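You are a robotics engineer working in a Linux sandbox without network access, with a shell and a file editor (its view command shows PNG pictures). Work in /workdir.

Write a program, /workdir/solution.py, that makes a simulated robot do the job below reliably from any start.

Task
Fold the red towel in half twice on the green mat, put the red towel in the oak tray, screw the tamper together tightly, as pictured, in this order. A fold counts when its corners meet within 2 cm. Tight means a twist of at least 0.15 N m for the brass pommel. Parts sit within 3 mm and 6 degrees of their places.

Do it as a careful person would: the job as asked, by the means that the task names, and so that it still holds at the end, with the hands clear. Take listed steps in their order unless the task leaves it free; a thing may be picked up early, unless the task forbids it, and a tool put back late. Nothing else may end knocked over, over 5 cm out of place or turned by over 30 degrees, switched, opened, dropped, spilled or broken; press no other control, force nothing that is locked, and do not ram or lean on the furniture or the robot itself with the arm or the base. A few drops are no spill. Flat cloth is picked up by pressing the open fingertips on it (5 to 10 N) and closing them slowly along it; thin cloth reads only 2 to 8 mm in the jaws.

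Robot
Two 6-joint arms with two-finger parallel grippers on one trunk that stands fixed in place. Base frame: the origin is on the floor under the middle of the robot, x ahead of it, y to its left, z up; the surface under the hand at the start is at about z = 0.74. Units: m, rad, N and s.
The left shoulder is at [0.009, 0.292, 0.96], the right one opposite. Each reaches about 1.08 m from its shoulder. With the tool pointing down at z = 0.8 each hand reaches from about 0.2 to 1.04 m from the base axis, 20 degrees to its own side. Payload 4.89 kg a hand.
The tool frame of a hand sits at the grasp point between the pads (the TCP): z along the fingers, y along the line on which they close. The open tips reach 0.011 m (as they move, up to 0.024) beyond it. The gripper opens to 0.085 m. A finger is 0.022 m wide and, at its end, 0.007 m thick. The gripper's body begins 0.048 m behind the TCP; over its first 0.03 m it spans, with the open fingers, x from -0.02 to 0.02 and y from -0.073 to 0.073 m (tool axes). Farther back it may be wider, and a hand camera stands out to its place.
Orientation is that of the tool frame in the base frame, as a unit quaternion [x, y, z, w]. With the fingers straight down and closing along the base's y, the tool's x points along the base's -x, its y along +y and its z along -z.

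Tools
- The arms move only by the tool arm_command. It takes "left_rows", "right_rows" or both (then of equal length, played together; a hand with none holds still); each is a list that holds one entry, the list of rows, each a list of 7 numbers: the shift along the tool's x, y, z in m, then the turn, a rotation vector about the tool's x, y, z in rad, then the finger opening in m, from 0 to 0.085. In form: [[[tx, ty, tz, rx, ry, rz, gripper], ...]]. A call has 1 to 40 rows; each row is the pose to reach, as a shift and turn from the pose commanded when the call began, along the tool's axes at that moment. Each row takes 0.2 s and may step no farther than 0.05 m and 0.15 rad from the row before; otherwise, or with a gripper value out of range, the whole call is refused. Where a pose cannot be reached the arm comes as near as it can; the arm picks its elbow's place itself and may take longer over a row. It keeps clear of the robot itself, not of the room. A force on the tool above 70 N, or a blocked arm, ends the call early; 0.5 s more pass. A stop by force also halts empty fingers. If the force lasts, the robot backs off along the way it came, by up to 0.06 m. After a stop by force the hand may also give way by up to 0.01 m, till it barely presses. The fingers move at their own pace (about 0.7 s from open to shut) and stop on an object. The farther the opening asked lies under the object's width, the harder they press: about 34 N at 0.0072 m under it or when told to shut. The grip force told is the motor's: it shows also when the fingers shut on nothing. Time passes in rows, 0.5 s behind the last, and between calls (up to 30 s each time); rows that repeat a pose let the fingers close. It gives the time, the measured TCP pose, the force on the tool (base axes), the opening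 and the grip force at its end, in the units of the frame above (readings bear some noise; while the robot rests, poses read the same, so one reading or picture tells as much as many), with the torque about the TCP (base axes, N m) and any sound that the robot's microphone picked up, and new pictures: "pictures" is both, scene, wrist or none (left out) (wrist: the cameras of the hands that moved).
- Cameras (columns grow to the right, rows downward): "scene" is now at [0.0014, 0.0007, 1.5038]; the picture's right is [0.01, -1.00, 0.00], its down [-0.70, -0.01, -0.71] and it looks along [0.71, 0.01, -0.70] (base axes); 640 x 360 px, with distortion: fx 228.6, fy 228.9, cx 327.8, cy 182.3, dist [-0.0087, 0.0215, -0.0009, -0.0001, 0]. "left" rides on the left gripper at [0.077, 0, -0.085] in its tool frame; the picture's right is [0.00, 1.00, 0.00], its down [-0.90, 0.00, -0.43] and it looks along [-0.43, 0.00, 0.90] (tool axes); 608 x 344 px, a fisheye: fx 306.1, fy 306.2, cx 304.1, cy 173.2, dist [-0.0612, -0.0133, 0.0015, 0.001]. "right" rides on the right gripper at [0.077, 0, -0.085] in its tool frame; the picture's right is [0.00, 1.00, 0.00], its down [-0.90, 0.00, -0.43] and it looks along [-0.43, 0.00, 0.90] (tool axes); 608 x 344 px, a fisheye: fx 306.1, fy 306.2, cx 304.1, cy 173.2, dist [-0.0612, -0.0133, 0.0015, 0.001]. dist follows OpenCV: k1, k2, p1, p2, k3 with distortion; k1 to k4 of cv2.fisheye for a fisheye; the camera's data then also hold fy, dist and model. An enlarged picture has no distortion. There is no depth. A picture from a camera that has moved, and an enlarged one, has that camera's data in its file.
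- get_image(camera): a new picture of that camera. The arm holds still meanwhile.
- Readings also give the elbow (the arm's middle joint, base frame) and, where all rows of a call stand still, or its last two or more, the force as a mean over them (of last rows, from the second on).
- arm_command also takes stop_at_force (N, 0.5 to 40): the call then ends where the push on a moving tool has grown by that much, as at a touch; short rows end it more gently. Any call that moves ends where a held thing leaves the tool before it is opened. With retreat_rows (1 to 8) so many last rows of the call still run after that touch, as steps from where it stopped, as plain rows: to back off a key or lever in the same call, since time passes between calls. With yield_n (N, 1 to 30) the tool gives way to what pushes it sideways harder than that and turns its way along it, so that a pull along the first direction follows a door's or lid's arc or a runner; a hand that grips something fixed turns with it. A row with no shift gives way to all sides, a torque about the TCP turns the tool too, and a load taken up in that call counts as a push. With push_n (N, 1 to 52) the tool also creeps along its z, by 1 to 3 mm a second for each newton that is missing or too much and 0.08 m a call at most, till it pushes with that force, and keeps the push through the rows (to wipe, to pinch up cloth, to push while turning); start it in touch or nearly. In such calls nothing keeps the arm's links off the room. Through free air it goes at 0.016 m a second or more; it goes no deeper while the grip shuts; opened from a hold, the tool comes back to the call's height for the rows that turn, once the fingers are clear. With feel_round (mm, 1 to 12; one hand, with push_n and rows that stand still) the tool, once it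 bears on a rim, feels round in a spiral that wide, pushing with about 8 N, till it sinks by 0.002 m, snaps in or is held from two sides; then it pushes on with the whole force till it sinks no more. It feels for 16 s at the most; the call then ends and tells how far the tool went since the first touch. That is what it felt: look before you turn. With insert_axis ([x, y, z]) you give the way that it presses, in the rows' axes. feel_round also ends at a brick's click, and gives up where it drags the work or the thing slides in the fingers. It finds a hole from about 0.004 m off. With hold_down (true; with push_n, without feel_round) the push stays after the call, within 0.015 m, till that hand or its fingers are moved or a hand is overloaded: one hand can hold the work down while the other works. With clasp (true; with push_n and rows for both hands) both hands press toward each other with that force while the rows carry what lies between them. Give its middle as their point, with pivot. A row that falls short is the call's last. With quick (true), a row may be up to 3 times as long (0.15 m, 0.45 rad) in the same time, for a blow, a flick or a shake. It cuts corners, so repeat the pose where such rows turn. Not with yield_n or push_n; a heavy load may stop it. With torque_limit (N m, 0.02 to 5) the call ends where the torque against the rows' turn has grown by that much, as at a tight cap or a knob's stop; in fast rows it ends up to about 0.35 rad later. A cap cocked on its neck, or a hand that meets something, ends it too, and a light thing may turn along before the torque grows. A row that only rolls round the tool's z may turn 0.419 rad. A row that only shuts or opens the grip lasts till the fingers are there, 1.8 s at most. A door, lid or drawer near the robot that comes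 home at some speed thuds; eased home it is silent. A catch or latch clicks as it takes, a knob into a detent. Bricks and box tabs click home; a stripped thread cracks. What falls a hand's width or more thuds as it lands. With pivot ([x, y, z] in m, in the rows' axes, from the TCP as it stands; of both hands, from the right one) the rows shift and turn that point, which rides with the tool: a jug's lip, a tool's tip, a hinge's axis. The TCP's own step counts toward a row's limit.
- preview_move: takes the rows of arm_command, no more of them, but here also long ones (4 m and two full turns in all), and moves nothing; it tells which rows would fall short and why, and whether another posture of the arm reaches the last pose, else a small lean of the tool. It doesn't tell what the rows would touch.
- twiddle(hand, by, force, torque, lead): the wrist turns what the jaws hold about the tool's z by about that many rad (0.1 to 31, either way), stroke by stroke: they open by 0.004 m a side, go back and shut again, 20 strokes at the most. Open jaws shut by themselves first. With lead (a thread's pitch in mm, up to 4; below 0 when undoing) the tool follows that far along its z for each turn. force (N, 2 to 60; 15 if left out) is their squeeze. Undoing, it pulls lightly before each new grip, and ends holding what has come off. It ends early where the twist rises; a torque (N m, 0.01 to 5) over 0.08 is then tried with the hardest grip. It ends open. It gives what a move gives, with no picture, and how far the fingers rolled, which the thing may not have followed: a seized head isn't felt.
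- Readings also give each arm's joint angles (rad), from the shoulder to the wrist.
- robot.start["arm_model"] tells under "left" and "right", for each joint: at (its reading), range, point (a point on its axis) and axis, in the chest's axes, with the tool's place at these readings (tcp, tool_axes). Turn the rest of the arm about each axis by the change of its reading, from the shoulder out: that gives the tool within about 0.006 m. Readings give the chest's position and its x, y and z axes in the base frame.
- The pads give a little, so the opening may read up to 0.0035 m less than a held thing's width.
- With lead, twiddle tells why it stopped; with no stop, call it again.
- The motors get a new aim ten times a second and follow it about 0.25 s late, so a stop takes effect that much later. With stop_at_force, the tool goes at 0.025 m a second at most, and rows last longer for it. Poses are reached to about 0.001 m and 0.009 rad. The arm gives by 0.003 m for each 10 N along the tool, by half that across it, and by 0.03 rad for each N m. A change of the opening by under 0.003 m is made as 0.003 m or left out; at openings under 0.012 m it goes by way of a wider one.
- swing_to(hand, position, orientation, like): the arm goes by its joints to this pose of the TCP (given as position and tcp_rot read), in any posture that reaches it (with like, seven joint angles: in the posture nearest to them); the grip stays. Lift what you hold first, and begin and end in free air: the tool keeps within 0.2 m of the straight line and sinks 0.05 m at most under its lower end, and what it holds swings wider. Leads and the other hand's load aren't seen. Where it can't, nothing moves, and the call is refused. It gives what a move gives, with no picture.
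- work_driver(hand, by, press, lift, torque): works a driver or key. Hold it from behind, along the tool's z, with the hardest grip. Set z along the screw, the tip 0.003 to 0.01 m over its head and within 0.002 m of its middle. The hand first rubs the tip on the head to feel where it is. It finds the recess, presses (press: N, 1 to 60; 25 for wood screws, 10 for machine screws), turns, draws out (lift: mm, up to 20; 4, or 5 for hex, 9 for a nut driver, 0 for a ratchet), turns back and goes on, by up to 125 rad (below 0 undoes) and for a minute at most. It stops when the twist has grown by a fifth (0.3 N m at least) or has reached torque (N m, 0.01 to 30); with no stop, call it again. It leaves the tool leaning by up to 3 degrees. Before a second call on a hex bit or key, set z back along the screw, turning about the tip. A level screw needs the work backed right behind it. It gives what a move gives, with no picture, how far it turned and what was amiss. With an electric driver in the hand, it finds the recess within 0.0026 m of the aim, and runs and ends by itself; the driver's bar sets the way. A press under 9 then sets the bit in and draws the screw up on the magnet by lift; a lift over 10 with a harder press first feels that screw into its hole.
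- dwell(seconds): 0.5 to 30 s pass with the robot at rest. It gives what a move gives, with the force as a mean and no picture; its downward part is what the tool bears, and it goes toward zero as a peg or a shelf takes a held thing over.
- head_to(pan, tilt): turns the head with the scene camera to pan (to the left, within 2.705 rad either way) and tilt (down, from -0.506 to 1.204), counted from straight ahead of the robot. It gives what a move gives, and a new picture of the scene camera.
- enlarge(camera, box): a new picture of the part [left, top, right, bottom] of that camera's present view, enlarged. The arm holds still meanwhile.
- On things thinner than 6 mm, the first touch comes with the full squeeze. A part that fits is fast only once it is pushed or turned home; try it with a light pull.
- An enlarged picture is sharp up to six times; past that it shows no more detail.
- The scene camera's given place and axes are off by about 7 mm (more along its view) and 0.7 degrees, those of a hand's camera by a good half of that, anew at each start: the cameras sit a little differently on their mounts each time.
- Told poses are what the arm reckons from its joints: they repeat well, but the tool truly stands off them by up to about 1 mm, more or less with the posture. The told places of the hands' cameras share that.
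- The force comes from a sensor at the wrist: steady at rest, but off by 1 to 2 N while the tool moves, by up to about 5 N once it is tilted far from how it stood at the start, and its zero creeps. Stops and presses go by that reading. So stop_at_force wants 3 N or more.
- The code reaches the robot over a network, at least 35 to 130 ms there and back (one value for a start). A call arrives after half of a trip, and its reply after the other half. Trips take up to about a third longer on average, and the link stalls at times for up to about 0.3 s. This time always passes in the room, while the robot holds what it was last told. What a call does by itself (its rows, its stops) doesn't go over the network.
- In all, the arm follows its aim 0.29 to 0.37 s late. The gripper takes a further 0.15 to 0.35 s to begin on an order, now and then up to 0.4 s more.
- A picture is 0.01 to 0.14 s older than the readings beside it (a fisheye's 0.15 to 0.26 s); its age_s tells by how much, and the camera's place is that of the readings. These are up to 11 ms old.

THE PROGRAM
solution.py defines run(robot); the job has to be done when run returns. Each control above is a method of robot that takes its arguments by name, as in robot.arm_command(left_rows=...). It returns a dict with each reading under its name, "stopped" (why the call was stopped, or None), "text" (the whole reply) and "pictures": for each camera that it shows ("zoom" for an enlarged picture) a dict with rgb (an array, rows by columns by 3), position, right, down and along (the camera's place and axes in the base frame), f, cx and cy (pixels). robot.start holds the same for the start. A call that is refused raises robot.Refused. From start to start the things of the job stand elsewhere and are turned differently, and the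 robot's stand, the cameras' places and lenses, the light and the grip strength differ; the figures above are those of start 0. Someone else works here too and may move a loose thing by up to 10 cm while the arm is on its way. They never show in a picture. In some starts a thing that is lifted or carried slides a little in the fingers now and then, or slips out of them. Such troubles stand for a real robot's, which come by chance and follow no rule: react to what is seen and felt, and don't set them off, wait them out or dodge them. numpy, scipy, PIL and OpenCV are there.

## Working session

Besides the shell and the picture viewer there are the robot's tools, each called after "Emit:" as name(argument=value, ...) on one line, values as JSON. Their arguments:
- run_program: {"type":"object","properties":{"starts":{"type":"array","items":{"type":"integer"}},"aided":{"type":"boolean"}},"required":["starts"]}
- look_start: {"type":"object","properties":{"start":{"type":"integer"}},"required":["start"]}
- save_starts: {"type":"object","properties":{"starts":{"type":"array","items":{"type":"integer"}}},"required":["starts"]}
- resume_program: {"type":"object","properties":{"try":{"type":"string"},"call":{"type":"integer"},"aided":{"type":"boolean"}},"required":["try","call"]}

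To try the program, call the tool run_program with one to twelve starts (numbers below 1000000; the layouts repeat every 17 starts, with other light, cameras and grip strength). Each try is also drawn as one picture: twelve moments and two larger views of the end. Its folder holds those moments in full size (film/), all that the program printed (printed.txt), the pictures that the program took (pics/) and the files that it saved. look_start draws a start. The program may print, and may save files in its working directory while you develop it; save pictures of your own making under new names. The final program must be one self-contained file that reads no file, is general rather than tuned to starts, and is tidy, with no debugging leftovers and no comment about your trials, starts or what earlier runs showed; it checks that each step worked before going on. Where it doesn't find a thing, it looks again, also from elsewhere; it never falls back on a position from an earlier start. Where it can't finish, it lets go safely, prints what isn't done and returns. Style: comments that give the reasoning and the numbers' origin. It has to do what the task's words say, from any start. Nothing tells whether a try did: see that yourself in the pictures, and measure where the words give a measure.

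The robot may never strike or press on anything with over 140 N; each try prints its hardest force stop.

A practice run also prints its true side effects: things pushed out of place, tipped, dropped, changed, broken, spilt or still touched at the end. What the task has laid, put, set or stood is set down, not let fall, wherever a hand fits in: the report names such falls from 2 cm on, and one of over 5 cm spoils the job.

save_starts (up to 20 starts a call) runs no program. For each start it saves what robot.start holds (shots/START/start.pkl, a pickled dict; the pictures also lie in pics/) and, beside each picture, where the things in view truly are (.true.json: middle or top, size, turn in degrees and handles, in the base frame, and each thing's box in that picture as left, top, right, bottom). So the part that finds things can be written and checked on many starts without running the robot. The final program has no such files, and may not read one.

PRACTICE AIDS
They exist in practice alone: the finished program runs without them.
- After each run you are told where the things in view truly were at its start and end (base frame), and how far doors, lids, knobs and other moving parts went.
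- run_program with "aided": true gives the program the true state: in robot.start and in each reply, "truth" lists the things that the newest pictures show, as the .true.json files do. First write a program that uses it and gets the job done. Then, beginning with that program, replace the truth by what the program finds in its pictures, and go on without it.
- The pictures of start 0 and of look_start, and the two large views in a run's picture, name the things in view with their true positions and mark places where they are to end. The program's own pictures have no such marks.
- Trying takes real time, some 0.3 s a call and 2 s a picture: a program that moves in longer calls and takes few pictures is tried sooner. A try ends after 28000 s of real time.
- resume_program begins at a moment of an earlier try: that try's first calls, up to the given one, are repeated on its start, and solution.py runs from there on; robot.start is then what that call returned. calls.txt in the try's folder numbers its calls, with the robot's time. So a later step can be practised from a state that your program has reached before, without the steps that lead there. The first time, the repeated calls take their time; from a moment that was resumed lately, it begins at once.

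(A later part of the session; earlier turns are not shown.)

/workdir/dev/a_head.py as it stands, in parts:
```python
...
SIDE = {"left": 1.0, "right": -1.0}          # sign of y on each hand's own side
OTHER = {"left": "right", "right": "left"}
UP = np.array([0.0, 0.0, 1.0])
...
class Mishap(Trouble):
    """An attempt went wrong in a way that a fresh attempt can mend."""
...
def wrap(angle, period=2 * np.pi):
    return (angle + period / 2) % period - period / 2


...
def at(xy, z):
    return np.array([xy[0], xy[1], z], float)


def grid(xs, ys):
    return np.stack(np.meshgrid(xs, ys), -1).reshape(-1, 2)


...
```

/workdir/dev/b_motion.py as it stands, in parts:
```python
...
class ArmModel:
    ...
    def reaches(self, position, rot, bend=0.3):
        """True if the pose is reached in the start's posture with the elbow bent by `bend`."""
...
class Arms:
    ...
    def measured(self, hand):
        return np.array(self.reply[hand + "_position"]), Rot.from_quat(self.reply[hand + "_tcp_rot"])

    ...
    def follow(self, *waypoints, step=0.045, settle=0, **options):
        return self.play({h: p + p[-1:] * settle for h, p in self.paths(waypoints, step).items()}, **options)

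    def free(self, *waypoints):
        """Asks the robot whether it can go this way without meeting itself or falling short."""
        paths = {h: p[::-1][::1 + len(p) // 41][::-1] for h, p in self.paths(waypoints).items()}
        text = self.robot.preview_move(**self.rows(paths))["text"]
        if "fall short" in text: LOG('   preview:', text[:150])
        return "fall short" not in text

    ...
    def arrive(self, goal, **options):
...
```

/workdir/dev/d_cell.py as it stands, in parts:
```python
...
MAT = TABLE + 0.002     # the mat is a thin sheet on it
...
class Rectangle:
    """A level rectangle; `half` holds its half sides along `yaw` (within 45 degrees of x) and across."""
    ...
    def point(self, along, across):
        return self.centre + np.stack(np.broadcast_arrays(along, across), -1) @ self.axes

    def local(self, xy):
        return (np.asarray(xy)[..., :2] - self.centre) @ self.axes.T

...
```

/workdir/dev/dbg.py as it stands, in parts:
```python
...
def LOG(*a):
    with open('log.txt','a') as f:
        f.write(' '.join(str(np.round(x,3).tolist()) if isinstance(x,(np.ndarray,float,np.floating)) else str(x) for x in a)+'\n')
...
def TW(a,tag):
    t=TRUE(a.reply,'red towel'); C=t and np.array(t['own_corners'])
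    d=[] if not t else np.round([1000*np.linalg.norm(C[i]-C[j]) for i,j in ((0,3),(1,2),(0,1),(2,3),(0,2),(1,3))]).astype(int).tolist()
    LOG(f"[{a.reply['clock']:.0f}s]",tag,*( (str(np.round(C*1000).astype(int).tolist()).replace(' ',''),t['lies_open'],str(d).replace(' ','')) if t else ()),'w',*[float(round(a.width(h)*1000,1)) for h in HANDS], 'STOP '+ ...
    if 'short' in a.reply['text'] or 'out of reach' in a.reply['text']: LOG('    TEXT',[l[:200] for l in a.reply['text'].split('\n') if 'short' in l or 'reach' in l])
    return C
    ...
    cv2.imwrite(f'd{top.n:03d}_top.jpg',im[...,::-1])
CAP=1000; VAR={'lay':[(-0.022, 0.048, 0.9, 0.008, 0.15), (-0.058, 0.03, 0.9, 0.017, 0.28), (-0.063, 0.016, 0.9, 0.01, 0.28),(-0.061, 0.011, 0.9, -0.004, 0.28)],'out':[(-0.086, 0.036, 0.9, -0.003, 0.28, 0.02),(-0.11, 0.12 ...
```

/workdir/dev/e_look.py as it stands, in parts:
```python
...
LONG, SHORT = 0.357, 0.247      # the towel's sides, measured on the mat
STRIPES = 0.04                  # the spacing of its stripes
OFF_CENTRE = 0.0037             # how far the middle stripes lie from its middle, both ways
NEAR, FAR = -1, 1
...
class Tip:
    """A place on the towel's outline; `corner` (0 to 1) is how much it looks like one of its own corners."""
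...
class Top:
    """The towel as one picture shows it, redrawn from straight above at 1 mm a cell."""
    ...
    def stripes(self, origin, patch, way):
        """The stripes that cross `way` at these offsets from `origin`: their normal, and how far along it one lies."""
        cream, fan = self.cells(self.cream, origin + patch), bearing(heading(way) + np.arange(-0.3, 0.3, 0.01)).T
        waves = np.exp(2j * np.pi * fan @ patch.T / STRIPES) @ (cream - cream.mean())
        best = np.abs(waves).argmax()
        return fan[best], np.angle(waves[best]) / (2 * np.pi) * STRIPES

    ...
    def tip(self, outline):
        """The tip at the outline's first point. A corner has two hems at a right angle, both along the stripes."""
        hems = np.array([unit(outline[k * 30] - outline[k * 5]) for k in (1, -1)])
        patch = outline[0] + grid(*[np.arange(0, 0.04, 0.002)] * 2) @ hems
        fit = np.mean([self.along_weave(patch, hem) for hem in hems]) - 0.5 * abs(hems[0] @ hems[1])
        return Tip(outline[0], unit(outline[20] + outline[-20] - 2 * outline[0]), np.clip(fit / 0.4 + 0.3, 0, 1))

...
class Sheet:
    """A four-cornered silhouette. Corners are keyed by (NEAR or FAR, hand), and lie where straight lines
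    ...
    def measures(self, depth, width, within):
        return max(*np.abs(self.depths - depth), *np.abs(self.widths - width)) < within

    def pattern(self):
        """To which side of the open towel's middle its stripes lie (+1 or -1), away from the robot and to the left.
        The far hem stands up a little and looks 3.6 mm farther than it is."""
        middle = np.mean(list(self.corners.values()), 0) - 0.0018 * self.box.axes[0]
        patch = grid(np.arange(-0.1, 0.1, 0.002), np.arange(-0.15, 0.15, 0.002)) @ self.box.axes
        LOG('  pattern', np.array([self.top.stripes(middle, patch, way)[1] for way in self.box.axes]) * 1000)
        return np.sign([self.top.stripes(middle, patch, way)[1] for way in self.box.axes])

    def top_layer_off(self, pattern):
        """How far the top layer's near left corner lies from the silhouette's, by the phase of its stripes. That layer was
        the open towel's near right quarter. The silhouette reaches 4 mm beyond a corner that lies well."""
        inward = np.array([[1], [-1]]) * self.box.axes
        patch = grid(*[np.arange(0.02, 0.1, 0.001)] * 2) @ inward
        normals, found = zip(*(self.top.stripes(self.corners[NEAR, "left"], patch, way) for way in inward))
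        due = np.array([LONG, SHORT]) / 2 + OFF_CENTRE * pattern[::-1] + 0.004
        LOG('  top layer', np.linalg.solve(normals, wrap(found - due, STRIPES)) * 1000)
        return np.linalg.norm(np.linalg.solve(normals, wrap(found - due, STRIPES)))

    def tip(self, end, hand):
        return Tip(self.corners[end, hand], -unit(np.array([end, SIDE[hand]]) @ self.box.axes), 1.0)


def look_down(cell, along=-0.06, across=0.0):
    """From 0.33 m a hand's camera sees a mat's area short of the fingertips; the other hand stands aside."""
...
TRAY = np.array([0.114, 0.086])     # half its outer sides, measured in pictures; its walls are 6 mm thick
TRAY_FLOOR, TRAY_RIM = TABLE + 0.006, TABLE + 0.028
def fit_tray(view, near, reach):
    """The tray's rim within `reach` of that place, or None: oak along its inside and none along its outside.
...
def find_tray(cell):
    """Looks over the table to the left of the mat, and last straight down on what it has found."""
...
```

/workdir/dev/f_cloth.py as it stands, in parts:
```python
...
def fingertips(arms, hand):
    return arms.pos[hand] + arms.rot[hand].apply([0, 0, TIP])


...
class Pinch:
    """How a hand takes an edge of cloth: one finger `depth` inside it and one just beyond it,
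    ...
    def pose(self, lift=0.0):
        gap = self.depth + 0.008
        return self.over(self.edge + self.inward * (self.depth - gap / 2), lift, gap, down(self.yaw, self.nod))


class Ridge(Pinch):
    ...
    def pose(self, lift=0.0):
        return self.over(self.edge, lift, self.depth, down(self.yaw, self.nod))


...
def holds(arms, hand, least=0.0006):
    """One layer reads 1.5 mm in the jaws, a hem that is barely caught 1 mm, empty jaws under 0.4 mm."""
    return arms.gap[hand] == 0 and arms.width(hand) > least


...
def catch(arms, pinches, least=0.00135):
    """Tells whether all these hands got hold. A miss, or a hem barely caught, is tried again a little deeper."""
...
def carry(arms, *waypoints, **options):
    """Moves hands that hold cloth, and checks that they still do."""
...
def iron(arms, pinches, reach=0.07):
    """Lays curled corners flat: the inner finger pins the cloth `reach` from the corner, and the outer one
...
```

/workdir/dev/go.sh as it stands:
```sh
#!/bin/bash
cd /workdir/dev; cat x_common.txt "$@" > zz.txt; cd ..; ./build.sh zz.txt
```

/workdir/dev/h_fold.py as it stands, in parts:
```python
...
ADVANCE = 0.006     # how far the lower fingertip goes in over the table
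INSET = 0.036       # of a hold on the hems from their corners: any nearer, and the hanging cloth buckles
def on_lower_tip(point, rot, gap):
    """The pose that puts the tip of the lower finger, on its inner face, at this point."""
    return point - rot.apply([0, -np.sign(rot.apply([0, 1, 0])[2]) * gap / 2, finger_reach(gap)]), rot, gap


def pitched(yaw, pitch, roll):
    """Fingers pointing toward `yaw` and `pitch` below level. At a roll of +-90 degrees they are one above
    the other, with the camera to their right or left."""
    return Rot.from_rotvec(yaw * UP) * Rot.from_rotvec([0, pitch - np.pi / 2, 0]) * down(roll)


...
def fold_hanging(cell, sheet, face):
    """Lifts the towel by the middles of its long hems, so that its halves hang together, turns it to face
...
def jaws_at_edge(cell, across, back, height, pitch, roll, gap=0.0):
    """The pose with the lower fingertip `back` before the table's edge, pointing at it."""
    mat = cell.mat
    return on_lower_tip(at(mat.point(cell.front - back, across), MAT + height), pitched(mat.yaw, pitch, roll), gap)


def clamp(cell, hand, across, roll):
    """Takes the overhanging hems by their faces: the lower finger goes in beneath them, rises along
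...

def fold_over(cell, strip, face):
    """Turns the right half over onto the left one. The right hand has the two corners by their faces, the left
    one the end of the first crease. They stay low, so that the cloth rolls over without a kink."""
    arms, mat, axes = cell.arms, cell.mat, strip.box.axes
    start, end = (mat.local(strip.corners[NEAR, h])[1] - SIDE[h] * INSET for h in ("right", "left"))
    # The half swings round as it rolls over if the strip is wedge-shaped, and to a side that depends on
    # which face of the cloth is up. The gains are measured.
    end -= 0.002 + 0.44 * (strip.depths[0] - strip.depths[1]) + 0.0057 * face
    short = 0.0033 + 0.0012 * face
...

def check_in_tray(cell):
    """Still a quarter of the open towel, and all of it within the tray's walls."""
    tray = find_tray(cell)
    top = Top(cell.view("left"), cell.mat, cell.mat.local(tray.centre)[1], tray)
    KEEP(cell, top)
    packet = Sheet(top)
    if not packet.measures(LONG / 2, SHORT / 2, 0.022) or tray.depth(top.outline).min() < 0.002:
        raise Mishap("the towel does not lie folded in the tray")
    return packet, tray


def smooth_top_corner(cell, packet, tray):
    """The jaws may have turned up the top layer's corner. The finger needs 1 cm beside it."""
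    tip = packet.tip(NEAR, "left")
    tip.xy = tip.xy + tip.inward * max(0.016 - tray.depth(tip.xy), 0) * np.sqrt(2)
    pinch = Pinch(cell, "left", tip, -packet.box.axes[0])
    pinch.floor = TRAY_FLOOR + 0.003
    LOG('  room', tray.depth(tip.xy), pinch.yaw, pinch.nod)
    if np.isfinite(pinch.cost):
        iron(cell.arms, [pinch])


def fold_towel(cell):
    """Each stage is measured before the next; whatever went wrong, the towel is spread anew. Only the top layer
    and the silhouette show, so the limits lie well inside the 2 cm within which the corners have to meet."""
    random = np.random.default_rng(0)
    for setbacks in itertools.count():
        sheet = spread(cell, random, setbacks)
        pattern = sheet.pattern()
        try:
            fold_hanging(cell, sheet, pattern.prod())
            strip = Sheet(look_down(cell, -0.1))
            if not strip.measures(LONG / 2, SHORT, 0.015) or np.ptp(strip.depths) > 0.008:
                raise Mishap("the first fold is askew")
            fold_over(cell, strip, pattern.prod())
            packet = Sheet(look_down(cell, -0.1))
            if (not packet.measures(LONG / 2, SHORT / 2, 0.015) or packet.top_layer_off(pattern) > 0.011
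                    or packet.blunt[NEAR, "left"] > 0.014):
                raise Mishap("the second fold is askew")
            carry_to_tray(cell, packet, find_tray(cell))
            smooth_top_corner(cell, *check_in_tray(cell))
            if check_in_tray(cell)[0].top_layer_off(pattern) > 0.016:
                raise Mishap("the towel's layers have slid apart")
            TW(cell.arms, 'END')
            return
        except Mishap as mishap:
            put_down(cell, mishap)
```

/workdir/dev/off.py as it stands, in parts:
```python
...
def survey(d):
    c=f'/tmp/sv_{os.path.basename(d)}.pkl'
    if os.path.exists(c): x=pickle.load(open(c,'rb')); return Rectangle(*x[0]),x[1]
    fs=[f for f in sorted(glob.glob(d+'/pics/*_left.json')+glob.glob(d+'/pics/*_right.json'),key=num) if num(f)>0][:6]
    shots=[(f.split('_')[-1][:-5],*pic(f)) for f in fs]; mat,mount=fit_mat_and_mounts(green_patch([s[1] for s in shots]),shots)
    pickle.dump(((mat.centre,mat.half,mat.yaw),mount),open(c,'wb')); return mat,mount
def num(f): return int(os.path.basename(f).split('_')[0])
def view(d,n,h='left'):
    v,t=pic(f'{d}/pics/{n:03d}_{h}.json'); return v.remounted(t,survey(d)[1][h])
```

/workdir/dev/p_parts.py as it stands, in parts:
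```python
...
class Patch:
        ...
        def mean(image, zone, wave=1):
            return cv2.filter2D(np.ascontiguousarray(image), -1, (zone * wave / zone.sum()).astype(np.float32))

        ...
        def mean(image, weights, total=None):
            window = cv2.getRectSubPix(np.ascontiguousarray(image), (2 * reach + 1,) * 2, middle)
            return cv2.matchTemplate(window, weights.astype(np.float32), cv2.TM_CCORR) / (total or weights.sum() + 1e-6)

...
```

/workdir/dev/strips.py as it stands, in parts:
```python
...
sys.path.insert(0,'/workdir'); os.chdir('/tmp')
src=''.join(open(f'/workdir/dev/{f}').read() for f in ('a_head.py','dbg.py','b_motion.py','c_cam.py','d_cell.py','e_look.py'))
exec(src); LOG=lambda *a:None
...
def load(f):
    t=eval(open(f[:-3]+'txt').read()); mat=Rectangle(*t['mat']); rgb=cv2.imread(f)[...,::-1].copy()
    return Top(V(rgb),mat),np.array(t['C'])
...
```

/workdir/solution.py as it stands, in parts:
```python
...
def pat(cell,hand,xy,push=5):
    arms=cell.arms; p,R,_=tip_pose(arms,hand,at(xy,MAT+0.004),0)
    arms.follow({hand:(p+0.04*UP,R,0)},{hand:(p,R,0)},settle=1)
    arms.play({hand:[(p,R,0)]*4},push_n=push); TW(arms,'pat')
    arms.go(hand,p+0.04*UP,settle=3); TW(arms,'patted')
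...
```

```bash
cd /workdir/dev; cat off.py; cat looks.py | head -30; cat > seq2.py <<'E'
from layers import *
for r in sorted(rows,key=lambda r:r['face']):
    o=[r['ids'][k] for k in (1,0,2,3)]; p=r['s'][1]['p'][0]
    k=[i for i,(t,C) in enumerate(r['seq']) if t=='clamped']
    if not k: continue
    S=r['seq'][k[0]-1:k[0]+6]
    print(r['run'][3:],int(r['face']),'|'.join(t[:2]+'%3d,%3d;%3d,%3d'%(*(C[o[2]][:2]-p),*(C[o[3]][:2]-p)) for t,C in S if t in('look','pinched','over','free')), 'dd',r['s'][1]['d'][0]-r['s'][1]['d'][1], 'L2', (r['s'][1]['C'][o[1]][:2]-r['s'][1]['C'][o[0]][:2]).tolist())
E
python3 seq2.py ../runs/08[67]_start*; ls ../runs | tail -75 | tr '\n' ' '
```

```text
import sys,glob,json,os,numpy as np,cv2,pickle
sys.path.insert(0,'/workdir/dev')
exec(open('/workdir/dev/old/final1.py').read())
TOOL={}
def pic(f):
    j=json.load(open(f)); j['rgb']=cv2.imread(f[:-4]+'png')[...,::-1].copy(); v=View(j)
    own=np.array([[0,1,0],[-0.9,0,-0.43],[-0.43,0,0.9]]); own/=np.linalg.norm(own,axis=1)[:,None]
    return v,Rot.align_vectors(v.axes,own)[0]
def survey(d):
    c=f'/tmp/sv_{os.path.basename(d)}.pkl'
    if os.path.exists(c): x=pickle.load(open(c,'rb')); return Rectangle(*x[0]),x[1]
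    fs=[f for f in sorted(glob.glob(d+'/pics/*_left.json')+glob.glob(d+'/pics/*_right.json'),key=num) if num(f)>0][:6]
    shots=[(f.split('_')[-1][:-5],*pic(f)) for f in fs]; mat,mount=fit_mat_and_mounts(green_patch([s[1] for s in shots]),shots)
    pickle.dump(((mat.centre,mat.half,mat.yaw),mount),open(c,'wb')); return mat,mount
def num(f): return int(os.path.basename(f).split('_')[0])
def view(d,n,h='left'):
    v,t=pic(f'{d}/pics/{n:03d}_{h}.json'); return v.remounted(t,survey(d)[1][h])
import sys,glob,json,os,numpy as np,cv2
src=open('/workdir/dev/old/final1.py').read(); exec(src)
d=sys.argv[1]; ims=[]; mat=Rectangle(eval(sys.argv[2]),[0.15,0.215],0)
for f in sorted(glob.glob(d+'/pics/*_left.json')+glob.glob(d+'/pics/*_right.json'),key=lambda f:int(os.path.basename(f).split('_')[0])):
    j=json.load(open(f)); n=os.path.basename(f)[:-5]
    if 'position' not in j: print(j.keys()); break
    if abs(j['position'][2]-(MAT+0.33+0.085))>0.012 or j['along'][0]<0.3 or n.startswith('000'): continue
    j['rgb']=cv2.imread(f[:-4]+'png')[...,::-1].copy(); t=Top(View(j),mat); im=t.rgb[60:-60,120:-120,::-1].copy()
    im=cv2.resize(im,None,fx=0.27,fy=0.27,interpolation=cv2.INTER_AREA); cv2.putText(im,n.split('_')[0]+' %.2f'%t.share,(2,10),0,0.35,(0,255,255),1); ims.append(im)
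print(len(ims)); c=12
while len(ims)%c: ims.append(ims[0]*0)
cv2.imwrite('/tmp/looks.png',np.vstack([np.hstack(ims[i:i+c]) for i in range(0,len(ims),c)]))
087_211 -1 lo  6,-18;  5, -4|pi 10,-20;  7, -6|ov 12,-13;  8, -5|fr 10,-14;  6, -6 dd -2 L2 [-5, -5]
087_212 -1 lo  3, -9;  1,  0|pi  8,-10;  7, -1|ov  7, -8;  7,  1|fr  7, -7;  7,  0 dd -1 L2 [3, -2]
087_213 -1 lo  3,-13; 11,  1|pi 11,-14; 13, -1|ov 14, -4; 13,  1|fr 11, -1; 13,  1 dd -2 L2 [-3, -14]
087_216 -1 lo  7,-13;  9, -2|pi 10,-17; 11, -3|ov 12,-10; 10, -2|fr 12,-10; 10, -2 dd -1 L2 [-3, -8]
087_221 -1 lo -3, -9;  8, -1|pi  3,-10; 11, -2|ov  3, -9; 11, -4|fr  3, -9; 10, -4 dd -2 L2 [-1, -5]
087_223 -1 lo -3,-13;  5,  0|pi  3,-15;  8, -2|ov  6, -6;  8,  0|fr  3, -2;  8,  1 dd -2 L2 [0, -4]
086_185 0 lo  2, -1;  5, -2|pi  7, -6;  7, -5|ov -2,-13;  5,-17|fr -1,-13;  5,-16 dd 1 L2 [6, 2]
086_197 0 lo  8,-13; 15, -4|pi 14,-16; 15, -6|ov 13,-11; 15, -5|fr 13, -9; 15, -5 dd 1 L2 [-13, 4]
086_197 0 lo 10, -8; 17, -1|pi 16,-11; 17, -3|pi 16,-11; 17, -3|ov 17, -5; 17, -3|fr 17, -6; 18, -3 dd -5 L2 [0, -3]
086_198 0 lo  7,-13;  4, -1|pi 12,-15;  6, -3|ov 13, -9;  6, -1|fr 13, -8;  7, -1 dd -1 L2 [-15, -3]
086_199 0 lo  8,-12;  5, -1|pi 13,-13;  9, -2|ov 13,-10;  9,  0|fr 13,-10; 10,  0 dd -2 L2 [1, -2]
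086_200 0 lo  3,-14; 21, -5|pi 12,-18; 23, -6|ov  8,-10; 23, -4|fr  7,-10; 23, -4 dd 2 L2 [-7, -10]
086_201 0 lo  3,-25;  4, -3|pi  7,-26;  6, -4|ov  6,-20;  5, -4|fr  3,-16;  5, -4 dd 4 L2 [15, -11]
086_201 0 lo  2,-15;  7, -1|pi  9,-16; 10, -3|ov  8,-11; 11, -1|fr  4, -7;  9, -1 dd -4 L2 [-17, -19]
086_202 0 lo  5,-10;  7,  2|pi 10,-12; 11,  0|ov 11, -8; 11,  2|fr 10, -7; 10,  2 dd -3 L2 [1, -9]
086_203 0 lo  0, -4;  4, -8|pi  5, -6;  4,-10|ov  0, -9;  3,-14|fr -1, -9;  4,-14 dd -5 L2 [-1, 14]
086_204 0 lo  5,  2; 15, -7|pi 12, -2; 22,-10|ov  6, -4; 15,-15|fr  5, -4; 15,-14 dd -5 L2 [-7, 5]
086_205 0 lo 21, -4;  1,-12|pi 24, -6;  3,-13|ov 24, -2;  3,-13|fr 22, -1;  2,-13 dd -2 L2 [-13, 7]
086_210 0 lo  3,-17; 13, -2|pi  7,-16; 13, -2|ov  9,-12; 13, -2|fr  7, -6; 12, -2 dd 2 L2 [-2, -13]
087_207 1 lo  0, -3;  7, -9|pi  9, -7; 14,-13|ov  2,-10;  7,-18|fr  2, -9;  7,-19 dd -5 L2 [6, 15]
087_209 1 lo  2, -1;  5,  1|pi 11, -5; 10, -2|ov  6, -6;  7, -7|fr  6, -6;  7, -7 dd -1 L2 [-11, 1]
087_211 1 lo -4, -6;  2,-12|pi  3,-12;  5,-13|ov  0,-12;  2,-19|fr  0,-13;  2,-19 dd 5 L2 [-2, 7]
087_212 1 lo  4, -4;  9, -5|pi  9, -6; 12, -7|ov  0,-23;  6,-25|fr  1,-22;  9,-25 dd 1 L2 [4, -1]
087_214 1 lo  1,  1; 10, -4|pi  2,  0; 10, -4|ov -6, -8;  3,-15|fr -5, -8;  3,-15 dd -1 L2 [-12, 6]
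087_222 1 lo  4, -3;  5,-10|pi  8, -5;  7,-12|ov  6, -4;  5,-16|fr  6, -3;  5,-16 dd 2 L2 [-9, 7]
074_start169 074_start171 074_start172 075_start164 076_start164 077_start164 078_start164 079_start164 080_start173 080_start174 080_start175 080_start176 080_start177 080_start178 080_start179 080_start180 080_start181 080_start182 080_start183 080_start184 081_start185 081_start186 081_start187 081_start188 081_start189 081_start190 081_start191 081_start192 081_start193 081_start194 081_start195 081_start196 082_start193 083_start187 084_start187 085_start187 086_start185 086_start197 086_start198 086_start199 086_start200 086_start201 086_start202 086_start203 086_start204 086_start205 086_start206 086_start210 087_start207 087_start208 087_start209 087_start211 087_start212 087_start213 087_start214 087_start215 087_start216 087_start221 087_start222 087_start223 088_start300 088_start301 088_start302 088_start303 088_start304 088_start305 088_start306 088_start307 088_start308 088_start309 088_start310 088_start311 089_start303 090_start303 091_start303 
```

```bash
cd /workdir/dev; cat > faces.py <<'E'
from off import *
from multiprocessing import Pool
def one(d):
    mat,mount=survey(d); out=[]; pat=None
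    for f in sorted(glob.glob(d+'/pics/*_left.json'),key=num):
        j=json.load(open(f)); n=num(f)
        if n==0 or 'position' not in j or abs(j['position'][2]-(MAT+0.33+0.085))>0.012 or j['along'][0]<0.3: continue
        try:
            t=Top(view(d,n),mat); s=Sheet(t)
        except Exception as e: out.append('x'); continue
        if t.share>0.95: pat=s.pattern(); out.append('%+d'%pat.prod()+'(%d,%d,%d,%d)'%tuple(1000*b for b in s.blunt.values()))
        elif s.measures(LONG/2,SHORT,0.02): out.append('STRIP%d'%n)
        elif s.measures(LONG/2,SHORT/2,0.03) and pat is not None: out.append('PACK%d[t%d b%d]'%(n,1000*s.top_layer_off(pat),1000*s.blunt[NEAR,'left']))
        else: out.append('.')
    return d[-3:]+' '+' '.join(out)
for l in Pool(4).map(one,sys.argv[1:]): print(l)
E
python3 faces.py ../runs/088_start30[0-46-9] ../runs/088_start31?; nproc
```

```text
300 . . . . . . +1(5,0,0,13) +1(6,0,0,9) . . . . . . -1(2,6,11,8) -1(1,5,3,2) STRIP314 PACK340[t9 b5]
301 . . +1(0,1,7,2) -1(0,2,5,0) STRIP86 PACK116[t15 b5] PACK121[t16 b3] PACK124[t16 b3] . . . . +1(10,2,5,10) +1(9,3,10,1) +1(5,2,10,2) STRIP264 PACK290[t10 b11]
302 . . . +1(1,6,0,10) +1(1,6,5,4) STRIP113 PACK141[t6 b5]
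303 . . +1(2,1,4,10) +1(2,1,4,4) STRIP91 PACK120[t9 b1]
304 . . . . . . . . . . . +1(4,5,0,15) +1(6,6,3,10) STRIP229 PACK256[t4 b8]
306 . . . . . . . . . . -1(0,5,8,3) +1(5,1,11,3) -1(4,0,6,1) STRIP244 PACK270[t3 b4]
307 . . . . . . . . . . . . . . . . . . . . . . -1(3,5,11,8) -1(2,5,4,2) STRIP455 PACK480[t5 b9]
308 . . . +1(1,5,6,13) +1(0,5,2,0) STRIP110 PACK138[t10 b9]
309 . . . +1(1,5,5,1) +1(1,4,5,0) STRIP102 PACK131[t17 b5] PACK136[t7 b4] PACK139[t8 b3] . . . . . +1(13,6,3,19) +1(12,6,3,8) +1(17,6,4,8) -1(4,8,14,3) -1(4,8,7,1) . . STRIP346 . . . . +1(17,9,7,11) +1(18,8,4,6) +1(11,8,4,7) +1(2,6,11,4) -1(2,6,16,3) +1(13,1,6,12) +1(13,1,5,6) +1(7,1,5,6) STRIP542 PACK567[t4 b7]
310 . . . . . . . -1(3,3,5,2) -1(3,0,14,5) -1(3,0,6,4) STRIP206 PACK233[t2 b6] . . . . . . . . . . +1(5,2,9,11) +1(4,4,3,0) STRIP433 PACK458[t12 b6] PACK463[t11 b6] PACK466[t12 b5] . . . . . . . . . . -1(4,14,12,15) -1(4,12,11,13) -1(3,7,11,13) +1(3,7,10,1) +1(4,7,4,0) STRIP725 PACK750[t15 b19] PACK755[t15 b18] PACK758[t14 b17] . . . . -1(4,11,9,1) +1(8,5,7,6) +1(8,5,2,5) STRIP884 PACK908[t13 b9] PACK913[t11 b7] PACK916[t11 b7] PACK937[t1 b14] . -1(3,11,15,6) -1(7,11,7,5) -1(5,11,4,7) +1(10,12,13,4) . +1(12,3,4,11) +1(12,3,4,15) +1(14,3,2,15) -1(6,18,11,6) -1(5,18,2,4) -1(5,6,1,3) STRIP1134 PACK1158[t4 b4]
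311 . . +1(3,2,4,12) +1(4,2,4,4) STRIP87 PACK116[t13 b3] PACK121[t13 b3] PACK124[t13 b3] . . . +1(2,18,5,1) +1(2,20,4,0) +1(2,7,5,1) STRIP242 PACK268[t16 b27] PACK274[t16 b26] PACK277[t15 b27] . . . +1(6,3,4,11) +1(6,3,1,14) -1(3,6,15,6) -1(3,7,0,7) STRIP403 PACK432[t1 b4]
2
```

```bash
cd /workdir/dev; cat a_head.py b_motion.py; ls ../shots | tr '\n' ' '
```

```text
"""Folds the red towel twice on the green mat, lays it in the oak tray and screws the tamper together.

The hands first survey the mat, which also shows how their cameras truly sit. The towel is spread until it
measures as an open one, folded while it hangs from both hands, folded over once more on the mat and laid in
the tray. The tamper is then built on the emptied mat: collar, walnut grip and pommel go over the disc's stud,
and the pommel is tightened while the left hand holds the collar. Each stage is checked by sight or touch
and done anew if it went wrong. Units are m, rad, N and s, in the base frame.
"""
import contextlib
import copy
import functools
import itertools

import cv2
import numpy as np
from scipy import ndimage, optimize, stats
from scipy.spatial.transform import Rotation as Rot

HANDS = ("left", "right")
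SIDE = {"left": 1.0, "right": -1.0}          # sign of y on each hand's own side
OTHER = {"left": "right", "right": "left"}
UP = np.array([0.0, 0.0, 1.0])


class Trouble(Exception):
    """A step cannot be finished; the text says why."""


class Mishap(Trouble):
    """An attempt went wrong in a way that a fresh attempt can mend."""


def unit(v):
    v = np.asarray(v, float)
    return v / (np.linalg.norm(v) + 1e-12)


def wrap(angle, period=2 * np.pi):
    return (angle + period / 2) % period - period / 2


def heading(v):
    return float(np.arctan2(v[1], v[0]))


def bearing(angle):
    return np.array([np.cos(angle), np.sin(angle)])


def at(xy, z):
    return np.array([xy[0], xy[1], z], float)


def grid(xs, ys):
    return np.stack(np.meshgrid(xs, ys), -1).reshape(-1, 2)


def down(yaw=0.0, nod=0.0):
    """Fingers down. At yaw 0 they close along the base's y and the camera is on the robot's
    side. nod swings the fingers away from the camera about their closing line, so both
    fingertips stay equally high."""
    return Rot.from_rotvec([0, 0, yaw]) * Rot.from_quat([0, 1, 0, 0]) * Rot.from_rotvec([0, -nod, 0])


# ---------------------------------------------------------------------------- motion

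class ArmModel:
    """Kinematics from robot.start["arm_model"], to pick poses that the arm can reach."""

    def __init__(self, model, chest):
        self.used = [i for i, a in enumerate(model["axis"]) if np.linalg.norm(a) > 0.5]
        self.home = np.array(model["at"])[self.used]
        self.limits = np.array(model["range"])[self.used]
        self.points = np.array(model["point"])[self.used] + chest
        self.axes = np.array([unit(model["axis"][i]) for i in self.used])
        self.tcp = np.array(model["tcp"]) + chest
        self.tool = Rot.from_matrix(np.array(model["tool_axes"]).T).as_matrix()

    def forward(self, q):
        turn, shift, points, axes = np.eye(3), np.zeros(3), [], []
        for own, point, axis in zip(Rot.from_rotvec(self.axes * (q - self.home)[:, None]).as_matrix(),
                                    self.points, self.axes):
            points.append(turn @ point + shift)
            axes.append(turn @ axis)
            shift = shift + turn @ (point - own @ point)
            turn = turn @ own
        return turn @ self.tcp + shift, turn @ self.tool, np.array(points), np.array(axes)

    def reaches(self, position, rot, bend=0.3):
        """True if the pose is reached in the start's posture with the elbow bent by `bend`."""
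        q, goal = self.home.copy(), rot.as_matrix()
        for _ in range(30):
            tcp, tool, points, axes = self.forward(q)
            error = np.r_[position - tcp, 0.3 * Rot.from_matrix(goal @ tool.T).as_rotvec()]
            if np.linalg.norm(error) < 5e-4:
                return q[2] > bend and abs(q[4]) > 0.35 and abs(q[5]) < self.limits[5, 1] - 0.1
            jac = np.vstack([np.cross(axes, tcp - points).T, 0.3 * axes.T])
            step = np.linalg.solve(jac.T @ jac + 1e-4 * np.eye(6), jac.T @ error)
            q = np.clip(q + step * min(1.0, 0.5 / np.abs(step).max()), *self.limits.T)
        return False


class Arms:
    """Moves both hands to poses in the base frame and keeps track of what was commanded."""

    def __init__(self, robot):
        self.robot, self.reply = robot, robot.start
        chest = np.array(self.reply["chest position"])
        self.model = {h: ArmModel(self.reply["arm_model"][h], chest) for h in HANDS}
        self.pos = {h: self.measured(h)[0] for h in HANDS}
        self.rot = {h: self.measured(h)[1] for h in HANDS}
        self.gap = {h: min(0.085, self.width(h)) for h in HANDS}

    def measured(self, hand):
        return np.array(self.reply[hand + "_position"]), Rot.from_quat(self.reply[hand + "_tcp_rot"])

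    def width(self, hand):
        return self.reply[hand + "_width"]

    def force(self, hand):
        return np.array(self.reply.get(hand + "_mean force", self.reply[hand + "_wrist_force"]))

    def take_reply(self, reply):
        """After a stop or a press the commanded pose is no longer the last row: where the
        reading differs by more than the arm's accuracy (1 mm, 0.009 rad), go by the reading."""
        self.reply = reply
        for hand in HANDS:
            pos, rot = self.measured(hand)
            if np.linalg.norm(pos - self.pos[hand]) > 0.0015:
                self.pos[hand] = pos
            if (rot.inv() * self.rot[hand]).magnitude() > 0.012:
                self.rot[hand] = rot
        return reply

    def rows(self, paths):
        return {h + "_rows": [[np.r_[self.rot[h].inv().apply(p - self.pos[h]), (self.rot[h].inv() * r).as_rotvec(), g].tolist()
                               for p, r, g in path]] for h, path in paths.items()}

    def play(self, paths, **options):
        """paths: for each hand equally many (position, rotation, opening), one a row."""
        for first in range(0, len(next(iter(paths.values()))), 40):
            part = {h: path[first:first + 40] for h, path in paths.items()}
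            reply = self.robot.arm_command(**self.rows(part), **options)
            for hand, path in part.items():
                self.pos[hand], self.rot[hand], self.gap[hand] = path[-1]
            if self.take_reply(reply)["stopped"]:
                if 'as was asked' not in reply['stopped'] and 'left the tool' not in reply['stopped']: LOG('HARDSTOP', reply['clock'], reply['stopped'][:150])
                break
        return self.reply

    def paths(self, waypoints, step=0.045):
        """Straight lines through waypoints, each {hand: (position, rotation, opening)}; None
        keeps a value. The hands arrive together. Rows may step 0.05 m and 0.15 rad at most."""
        hands = {h for w in waypoints for h in w}
        now = {h: (self.pos[h], self.rot[h], self.gap[h]) for h in hands}
        paths = {h: [] for h in hands}
        for waypoint in waypoints:
            goal = {h: tuple(old if new is None else new for new, old in
                             zip(waypoint.get(h, (None,) * 3), now[h])) for h in hands}
            shift = {h: np.asarray(goal[h][0], float) - now[h][0] for h in hands}
            turn = {h: (now[h][1].inv() * goal[h][1]).as_rotvec() for h in hands}
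            count = max(1, *(int(np.ceil(max(np.linalg.norm(shift[h]) / step, np.linalg.norm(turn[h]) / 0.145)))
                             for h in hands))
            for h in hands:
                paths[h] += [(now[h][0] + shift[h] * k, now[h][1] * Rot.from_rotvec(turn[h] * k), goal[h][2])
                             for k in np.arange(1, count + 1) / count]
                now[h] = paths[h][-1]
        return paths

    def follow(self, *waypoints, step=0.045, settle=0, **options):
        return self.play({h: p + p[-1:] * settle for h, p in self.paths(waypoints, step).items()}, **options)

    def free(self, *waypoints):
        """Asks the robot whether it can go this way without meeting itself or falling short."""
        paths = {h: p[::-1][::1 + len(p) // 41][::-1] for h, p in self.paths(waypoints).items()}
        text = self.robot.preview_move(**self.rows(paths))["text"]
        if "fall short" in text: LOG('   preview:', text[:150])
        return "fall short" not in text

    def way(self, goal, *then):
        """How the hands get to their poses: together, or one after the other if they would meet."""
        singly = [{h: pose} for h, pose in goal.items()]
        return next((way for way in ([goal], singly, singly[::-1]) if self.free(*way, *then)), None)

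    def draw_back(self):
        """Each hand goes up and to its own side, as soon as the other leaves it room."""
        for hand in HANDS * 2:
            raised = at(self.pos[hand], max(self.pos[hand][2], 0.92))
            aside = {hand: self.pose(hand, [0.65, SIDE[hand] * 0.33, 1.0], -SIDE[hand] * 0.8)}
            for via in (raised, raised + [0, SIDE[hand] * 0.1, 0], raised + [-0.1, 0, 0.05]):
                if self.free({hand: (via, None, None)}, aside):
                    self.follow({hand: (via, None, None)}, aside)
                    break

    def arrive(self, goal, **options):
        way = self.way(goal)
        if not way:
            self.draw_back()
            way = self.way(goal)
        if not way:
            raise Mishap("the hands could not get there")
        return self.follow(*way, **options)

    def go(self, hand, position=None, rot=None, gap=None, **options):
        return self.follow({hand: (position, rot, gap)}, **options)

    def leaning(self, hand, position, yaw=0.0, least=0.0):
        """The most upright rotation that reaches there: leaning the fingers away from the
        shoulder brings the wrist nearer to it."""
        away = unit(np.asarray(position)[:2] - self.model[hand].points[0][:2])
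        for lean in np.arange(least, 1.5, 0.08):
            rot = Rot.from_rotvec(lean * np.array([away[1], -away[0], 0])) * down(yaw)
            if self.model[hand].reaches(position, rot, 0.4):
                break
        return rot

    def pose(self, hand, position, yaw=0.0, gap=None):
        position = np.asarray(position, float)
        return position, self.leaning(hand, position, yaw), gap


0 1 10 11 12 13 14 15 16 2 3 4 5 6 7 8 9 
```

```bash
cd /workdir/dev; cat > pat.py <<'E'
import re,sys,ast,numpy as np
for d in sys.argv[1:]:
    try: L=open(d+'/log.txt').read().split('\n')
    except: continue
    for l in L:
        if m:=re.match(r'\[\d+s\] look (\[\[.*?\]\])',l): C=np.array(ast.literal_eval(m[1]))
        if m:=re.match(r'\s+pattern (\[.*\])',l):
            p=np.array(ast.literal_eval(m[1])); a,b=C[1]-C[0],C[3]-C[0]; h=np.sign(a[0]*b[1]-a[1]*b[0])
            print(d[-12:].replace('start',''),np.round(p,1).tolist(),int(np.sign(p.prod())*h),end=' | ')
E
python3 pat.py ../runs/08[0-7]_start*
```

```text
087_207 [-3.8, -3.4] -1 | 087_209 [-4.0, -3.8] -1 | 087_211 [4.2, -5.5] -1 | 087_211 [4.4, 6.3] -1 | 087_212 [-5.2, -4.0] -1 | 087_212 [-5.5, 2.3] -1 | 087_213 [1.5, -3.6] -1 | 087_214 [-2.7, -1.1] -1 | 087_215 [-5.8, -6.1] -1 | 087_215 [4.2, -1.9] -1 | 087_216 [4.9, -2.7] -1 | 087_221 [2.1, -6.0] -1 | 087_222 [-7.4, -1.0] -1 | 087_222 [-5.8, -4.1] -1 | 087_223 [6.2, -3.7] -1 | 
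```

```bash
cd /workdir/dev; mkdir -p old/v91; cp [a-z]_*.py old/v91/; cp old/v88/h_fold.py .; python3 - <<'E'
s=open('h_fold.py').read()
a=s.index("def fold_over(cell"); 
new='''def fold_over(cell, strip, side):
    """Turns the other half over onto the one on `side`. The other hand has the two corners by their faces, the hand
    of that side the end of the first crease. They stay low, so that the cloth rolls over without a kink."""
    arms, mat, axes, other, way = cell.arms, cell.mat, strip.box.axes, OTHER[side], SIDE[side]
    start, end = (mat.local(strip.corners[NEAR, h])[1] - SIDE[h] * INSET for h in (other, side))
    # The half swings round a little as it rolls over, the more if the strip is wedge-shaped. The gains are measured.
    end += way * 0.0045 - 0.44 * (strip.depths[0] - strip.depths[1])
    LOG('  face', -way, 'dd', strip.depths[0] - strip.depths[1])
    pitch = clamp(cell, other, start, -way * np.pi / 2)
    far = Pinch(cell, side, Tip(strip.corners[FAR, other] - 0.012 * axes[0], way * axes[1]), axes[0], 0.034)
    LOG('  far', far.yaw, far.nod)
    arms.arrive({side: far.pose(0.06)})
    if not catch(arms, [far]):
        raise Mishap("the far corner was not caught")
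    held, upright = fingertips(arms, side)[:2], arms.rot[side]
    goal = strip.corners[FAR, side] - 0.012 * axes[0] - way * (far.depth - 0.007) * axes[1]

    def hands(k, height, turned, back=0.0, gap=0.0):
        lean = Rot.from_rotvec(-way * 0.7 * k * at(axes[0], 0)) * Rot.from_rotvec(way * k * twist * UP) * upright
        spot = at(held + k * (goal - held) + way * back * axes[1], MAT + height + 0.4 * back)
        roll = way * (0.98 * turned - 0.5) * np.pi
        return {other: jaws_at_edge(cell, start + k * (end - start), back - ADVANCE + 0.002 * k, height, pitch, roll, gap),
                side: on_lower_tip(spot, lean, gap)}

    for twist in np.arange(0, 0.6, 0.05):       # the far wrist is near the end of its roll
        if arms.model[side].reaches(*hands(1, 0.08, 1, 0.06)[side][:2]):
            break
    LOG('  twist', twist)
    path = [hands(*p) for p in ((0, 0.02, 0.1), (0.1, 0.04, 0.45), (0.3, 0.05, 0.85), (0.6, 0.045, 1), (0.85, 0.035, 1),
                                (1, 0.012, 1))]
    LOG('  free', arms.free(*path))
    carry(arms, *path, step=0.025, settle=1)
    TW(arms, 'over')
    arms.follow(hands(1, 0.012, 1, 0, 0.022), step=0.005, settle=2)
    TW(arms, 'open')
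    arms.follow(hands(1, 0.012, 1, 0.04, 0.022), step=0.01)
    arms.follow(hands(1, 0.08, 1, 0.06, 0.022))
    TW(arms, 'free')
    iron(arms, [Pinch(cell, side, Tip(strip.corners[FAR, side] - 0.015 * axes[0], -way * axes[1]), -axes[0])])


def carry_to_tray(cell, packet, side, tray):
    """Takes all four hems by their faces, draws the folded towel wholly onto the mat, and from there lays
    it in the tray. Hanging from its hems it keeps its folds; it lands with its first crease at the far end.
    The hold lies nearer to the corners than to the second crease, since loose corners would flop under."""
    arms, mat, way = cell.arms, cell.mat, SIDE[side]
    across = mat.local(packet.corners[NEAR, side])[1] - way * INSET
    off = across - mat.local(packet.box.centre)[1]
    arms.arrive({"right": arms.pose("right", at(mat.point(-0.06, min(across - 0.33, -0.3)), MAT + 0.22))})
    low = clamp(cell, "left", across, np.pi / 2)
    if not holds(arms, "left", 0.0033):     # four layers read 3.5 mm or more, and each makes 0.8 mm
        raise Mishap("not all four layers were caught")

    def hand(place, along, height, pitch, aside=-0.012, bank=0.0, gap=0):
        """`aside` counts toward the side with the corners, and a bank lowers that side."""
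        rot = Rot.from_rotvec(-way * bank * at(place.axes[0], 0)) * pitched(place.yaw, pitch, np.pi / 2)
        floor = TRAY_FLOOR if place is tray else MAT
        return {"left": on_lower_tip(at(place.point(along, off + way * aside), floor + height), rot, gap)}

    def lay(place, *poses):
        """The hand drifts toward the corners on its way down, which draws out the sagging side with the second crease.
        The pitch keeps the lower knuckle off the table and the tray's rim."""
        carry(arms, *[hand(place, *pose) for pose in ((0.08, 0.16, 1.1), (0.04, 0.1, 1.0), *poses)], step=0.02, settle=1)
        TW(arms, 'laid')
        arms.follow(hand(place, *poses[-1], gap=0.02), step=0.012, settle=2)
        TW(arms, 'open')

    spot, landed = Rectangle(mat.point(-0.03, across - off), TRAY, mat.yaw), (-0.064, 0.014, 0.85, 0)
    rise = [{"left": jaws_at_edge(cell, across, back, height, pitch, np.pi / 2)}
            for back, height, pitch in ((-ADVANCE, 0.022, low), (-0.02, 0.06, low), (-0.07, 0.14, 0.8))]
    LOG('  free', arms.free(*rise, hand(spot, 0.02, 0.22, 1.1), hand(spot, 0.08, 0.21, 1.1)))
    carry(arms, *rise, hand(spot, 0.02, 0.22, 1.1), hand(spot, 0.08, 0.21, 1.1), step=0.025, settle=1)
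    TW(arms, 'hangs')
    lay(spot, (-0.022, 0.045, 0.9, -0.005), landed)
    arms.follow(hand(spot, *landed), step=0.007, settle=4)
    TW(arms, 'shut')
    reply = carry(arms, hand(spot, -0.04, 0.12, 1.0), hand(spot, 0.03, 0.23, 1.1), hand(tray, 0.08, 0.23, 1.1),
                  step=0.025, settle=2, pictures="wrist")
    TW(arms, 'over tray')
    seen = fit_tray(cell.view("left", reply["pictures"]["left"]), tray.centre, 0.12)
    if seen and np.linalg.norm(seen.centre - tray.centre) > 0.012:      # somebody has moved it
        tray = seen
        carry(arms, hand(tray, 0.08, 0.23, 1.1), step=0.025, settle=2)
    lay(tray, (-0.022, 0.048, 0.9, 0.008, 0.1), (-0.058, 0.03, 0.9, 0.012, 0.15), (-0.063, 0.016, 0.9, 0.001, 0.15),
        (-0.061, 0.011, 0.9, -0.012, 0.15))
    # The lower finger leaves by way of the corners. That combs out the lowest one, which may hang down and would
    # land folded under, and it draws the hems back to the tray's middle.
    arms.follow(hand(tray, -0.063, 0.011, 0.9, 0.008, 0.1, 0.02), hand(tray, -0.067, 0.012, 0.9, 0.028, 0, 0.02), step=0.01)
    TW(arms, 'combed')
    arms.follow(hand(tray, -0.086, 0.034, 0.9, 0.032, 0, 0.02), hand(tray, -0.11, 0.12, 1.1, 0.032, 0, 0.02), step=0.015)
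    TW(arms, 'free')


'''
b=s.index("def check_in_tray")
t=s[b:]
t=t.replace('''def smooth_top_corner(cell, packet, tray):''','''def smooth_top_corner(cell, side, packet, tray):''').replace('packet.tip(NEAR, "left")','packet.tip(NEAR, side)')
old=t[t.index("        pattern = sheet.pattern()"):t.index("            TW(cell.arms, 'END')")]
t=t.replace(old,'''        face, lengthwise = sheet.pattern()
        # The cloth is stiffer along one diagonal. Turned over against it, a half drags the other one along.
        side = "left" if face < 0 else "right"
        try:
            fold_hanging(cell, sheet, face)
            strip = Sheet(look_down(cell, -0.1))
            if not strip.measures(LONG / 2, SHORT, 0.015) or np.ptp(strip.depths) > 0.008:
                raise Mishap("the first fold is askew")
            fold_over(cell, strip, side)
            packet = Sheet(look_down(cell, -0.1))
            if (not packet.measures(LONG / 2, SHORT / 2, 0.015) or packet.top_layer_off(side, lengthwise) > 0.011
                    or packet.blunt[NEAR, side] > 0.014):
                raise Mishap("the second fold is askew")
            carry_to_tray(cell, packet, side, find_tray(cell))
            smooth_top_corner(cell, side, *check_in_tray(cell))
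            if check_in_tray(cell)[0].top_layer_off(side, lengthwise) > 0.016:
                raise Mishap("the towel's layers have slid apart")
''')
open('h_fold.py','w').write(s[:a]+new+t)

e=open('e_look.py').read()
old=e[e.index("    def pattern(self):"):e.index("    def tip(self, end, hand):")]
e=e.replace(old,'''    def pattern(self):
        """Which face of the open towel is up, and whether its stripes lie to the left or right of its middle (+1 or -1).
        Turning it over changes one of their two offsets. The far hem stands up a little and looks 3.6 mm too far."""
        middle = np.mean(list(self.corners.values()), 0) - 0.0018 * self.box.axes[0]
        patch = grid(np.arange(-0.1, 0.1, 0.002), np.arange(-0.15, 0.15, 0.002)) @ self.box.axes
        LOG('  pattern', np.array([self.top.stripes(middle, patch, way)[1] for way in self.box.axes]) * 1000)
        crosswise, lengthwise = np.sign([self.top.stripes(middle, patch, way)[1] for way in self.box.axes])
        return crosswise * lengthwise, lengthwise

    def top_layer_off(self, side, lengthwise):
        """How far the top layer's near corner on that side lies from the silhouette's, by the phase of its stripes.
        That layer comes from the open towel's right half. The silhouette reaches 4 mm beyond a corner that lies well."""
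        inward = np.array([[1], [-SIDE[side]]]) * self.box.axes
        patch = grid(*[np.arange(0.02, 0.1, 0.001)] * 2) @ inward
        normals, found = zip(*(self.top.stripes(self.corners[NEAR, side], patch, way) for way in inward))
        due = np.array([LONG, SHORT]) / 2 + OFF_CENTRE * lengthwise * np.array([1, -1]) + 0.004
        LOG('  top layer', np.linalg.solve(normals, wrap(found - due, STRIPES)) * 1000)
        return np.linalg.norm(np.linalg.solve(normals, wrap(found - due, STRIPES)))

''')
open('e_look.py','w').write(e)
d=open('dbg.py').read(); d=d[:d.index('CAP=1000')]+"CAP=1000; VAR={}\n"; open('dbg.py','w').write(d)
E
./go.sh exp17.txt; cat ktest.py | head -20; cat tools.py | head -20; grep -h "^mat" ../runs/08[0-7]_start*/log.txt | cut -c1-60 | sort | awk '{print $2,$3}' | uniq | awk 'NR%3==0' | tr '\n' ' '
```

```text
exec(open('/workdir/dev/tools.py').read())
class Fake:
    def __init__(s,f): s.rgb=cv2.imread(f)[...,::-1].copy()
    def sample(s,p):
        d=(p.shape[0]-s.rgb.shape[0])//2
        return np.pad(s.rgb,((d,p.shape[0]-s.rgb.shape[0]-d),(0,0),(0,0)),mode='edge')
def load(f):
    d=eval(open(f[:-3]+'txt').read()); mat=Rectangle(*d['mat']); return Top(Fake(f),mat),np.array(d['C']),mat
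if __name__=='__main__':
  for f in sorted(glob.glob('/workdir/runs/0[0-3]*/k*.png')):
    try: top,C,mat=load(f)
    except Exception as e: print(f,e); continue
    if top.area<0.9*LONG*SHORT or ('start3' in f and f[-8:]=='k001.png' and '034' not in f): continue
    out=[]
    for i in range(4):
        a,b=C[(i+1)%4,:2]-C[i,:2],C[i-1,:2]-C[i,:2]
        if np.linalg.norm(a)>np.linalg.norm(b): a,b=b,a
        n,p=top.stripes(C[i,:2],np.array([unit(a),unit(b)]))
        out.append((np.round((wrap(p-[0.004,0.02],PLAID)+[0.004,0.02])*1000).astype(int).tolist(),int((C[i,2]-.743)*1000)))
    print(f[14:],round(top.area/LONG/SHORT,2),out)
import json,glob,sys,re,pickle,os
def LOG(*a): print(*[np.round(x,4).tolist() if isinstance(x,(np.ndarray,float,np.floating)) else x for x in a])
def SAVE(*a): pass
def TW(*a): pass
def TRUE(*a): pass
exec(''.join(open(f).read() for f in sorted(glob.glob('/workdir/dev/[a-y]_*.py'))))
sys.path.insert(0,'/workdir/dev')
from mont import mont
def loadpic(f):
    d=json.load(open(f[:-3]+'json')); d['rgb']=cv2.imread(f)[...,::-1].copy(); return d
def loadtop(f):
    d=eval(open(f[:-3]+'txt').read()); mat=Rectangle(*d['mat'])
    class V:
        def sample(s,p):
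            im=cv2.imread(f)[...,::-1]; d=p.shape[0]-im.shape[0]; e=p.shape[1]-im.shape[1]
            return cv2.copyMakeBorder(im,d//2,d-d//2,e//2,e-e//2,cv2.BORDER_REPLICATE)
    top=Top(V(),mat); top.C=None if d['C'] is None else np.array(d['C']); top.mat=mat
    return top
def drawtop(top,pts=()):
    im=top.rgb.copy(); P=lambda xy: tuple(int(round(v)) for v in top.plan.to_cell(xy))
[0.744, 0.006] [0.745, -0.095] [0.745, 0.005] [0.746, -0.095] [0.746, 0.006] [0.795, -0.046] [0.844, 0.006] [0.845, 0.006] 
```

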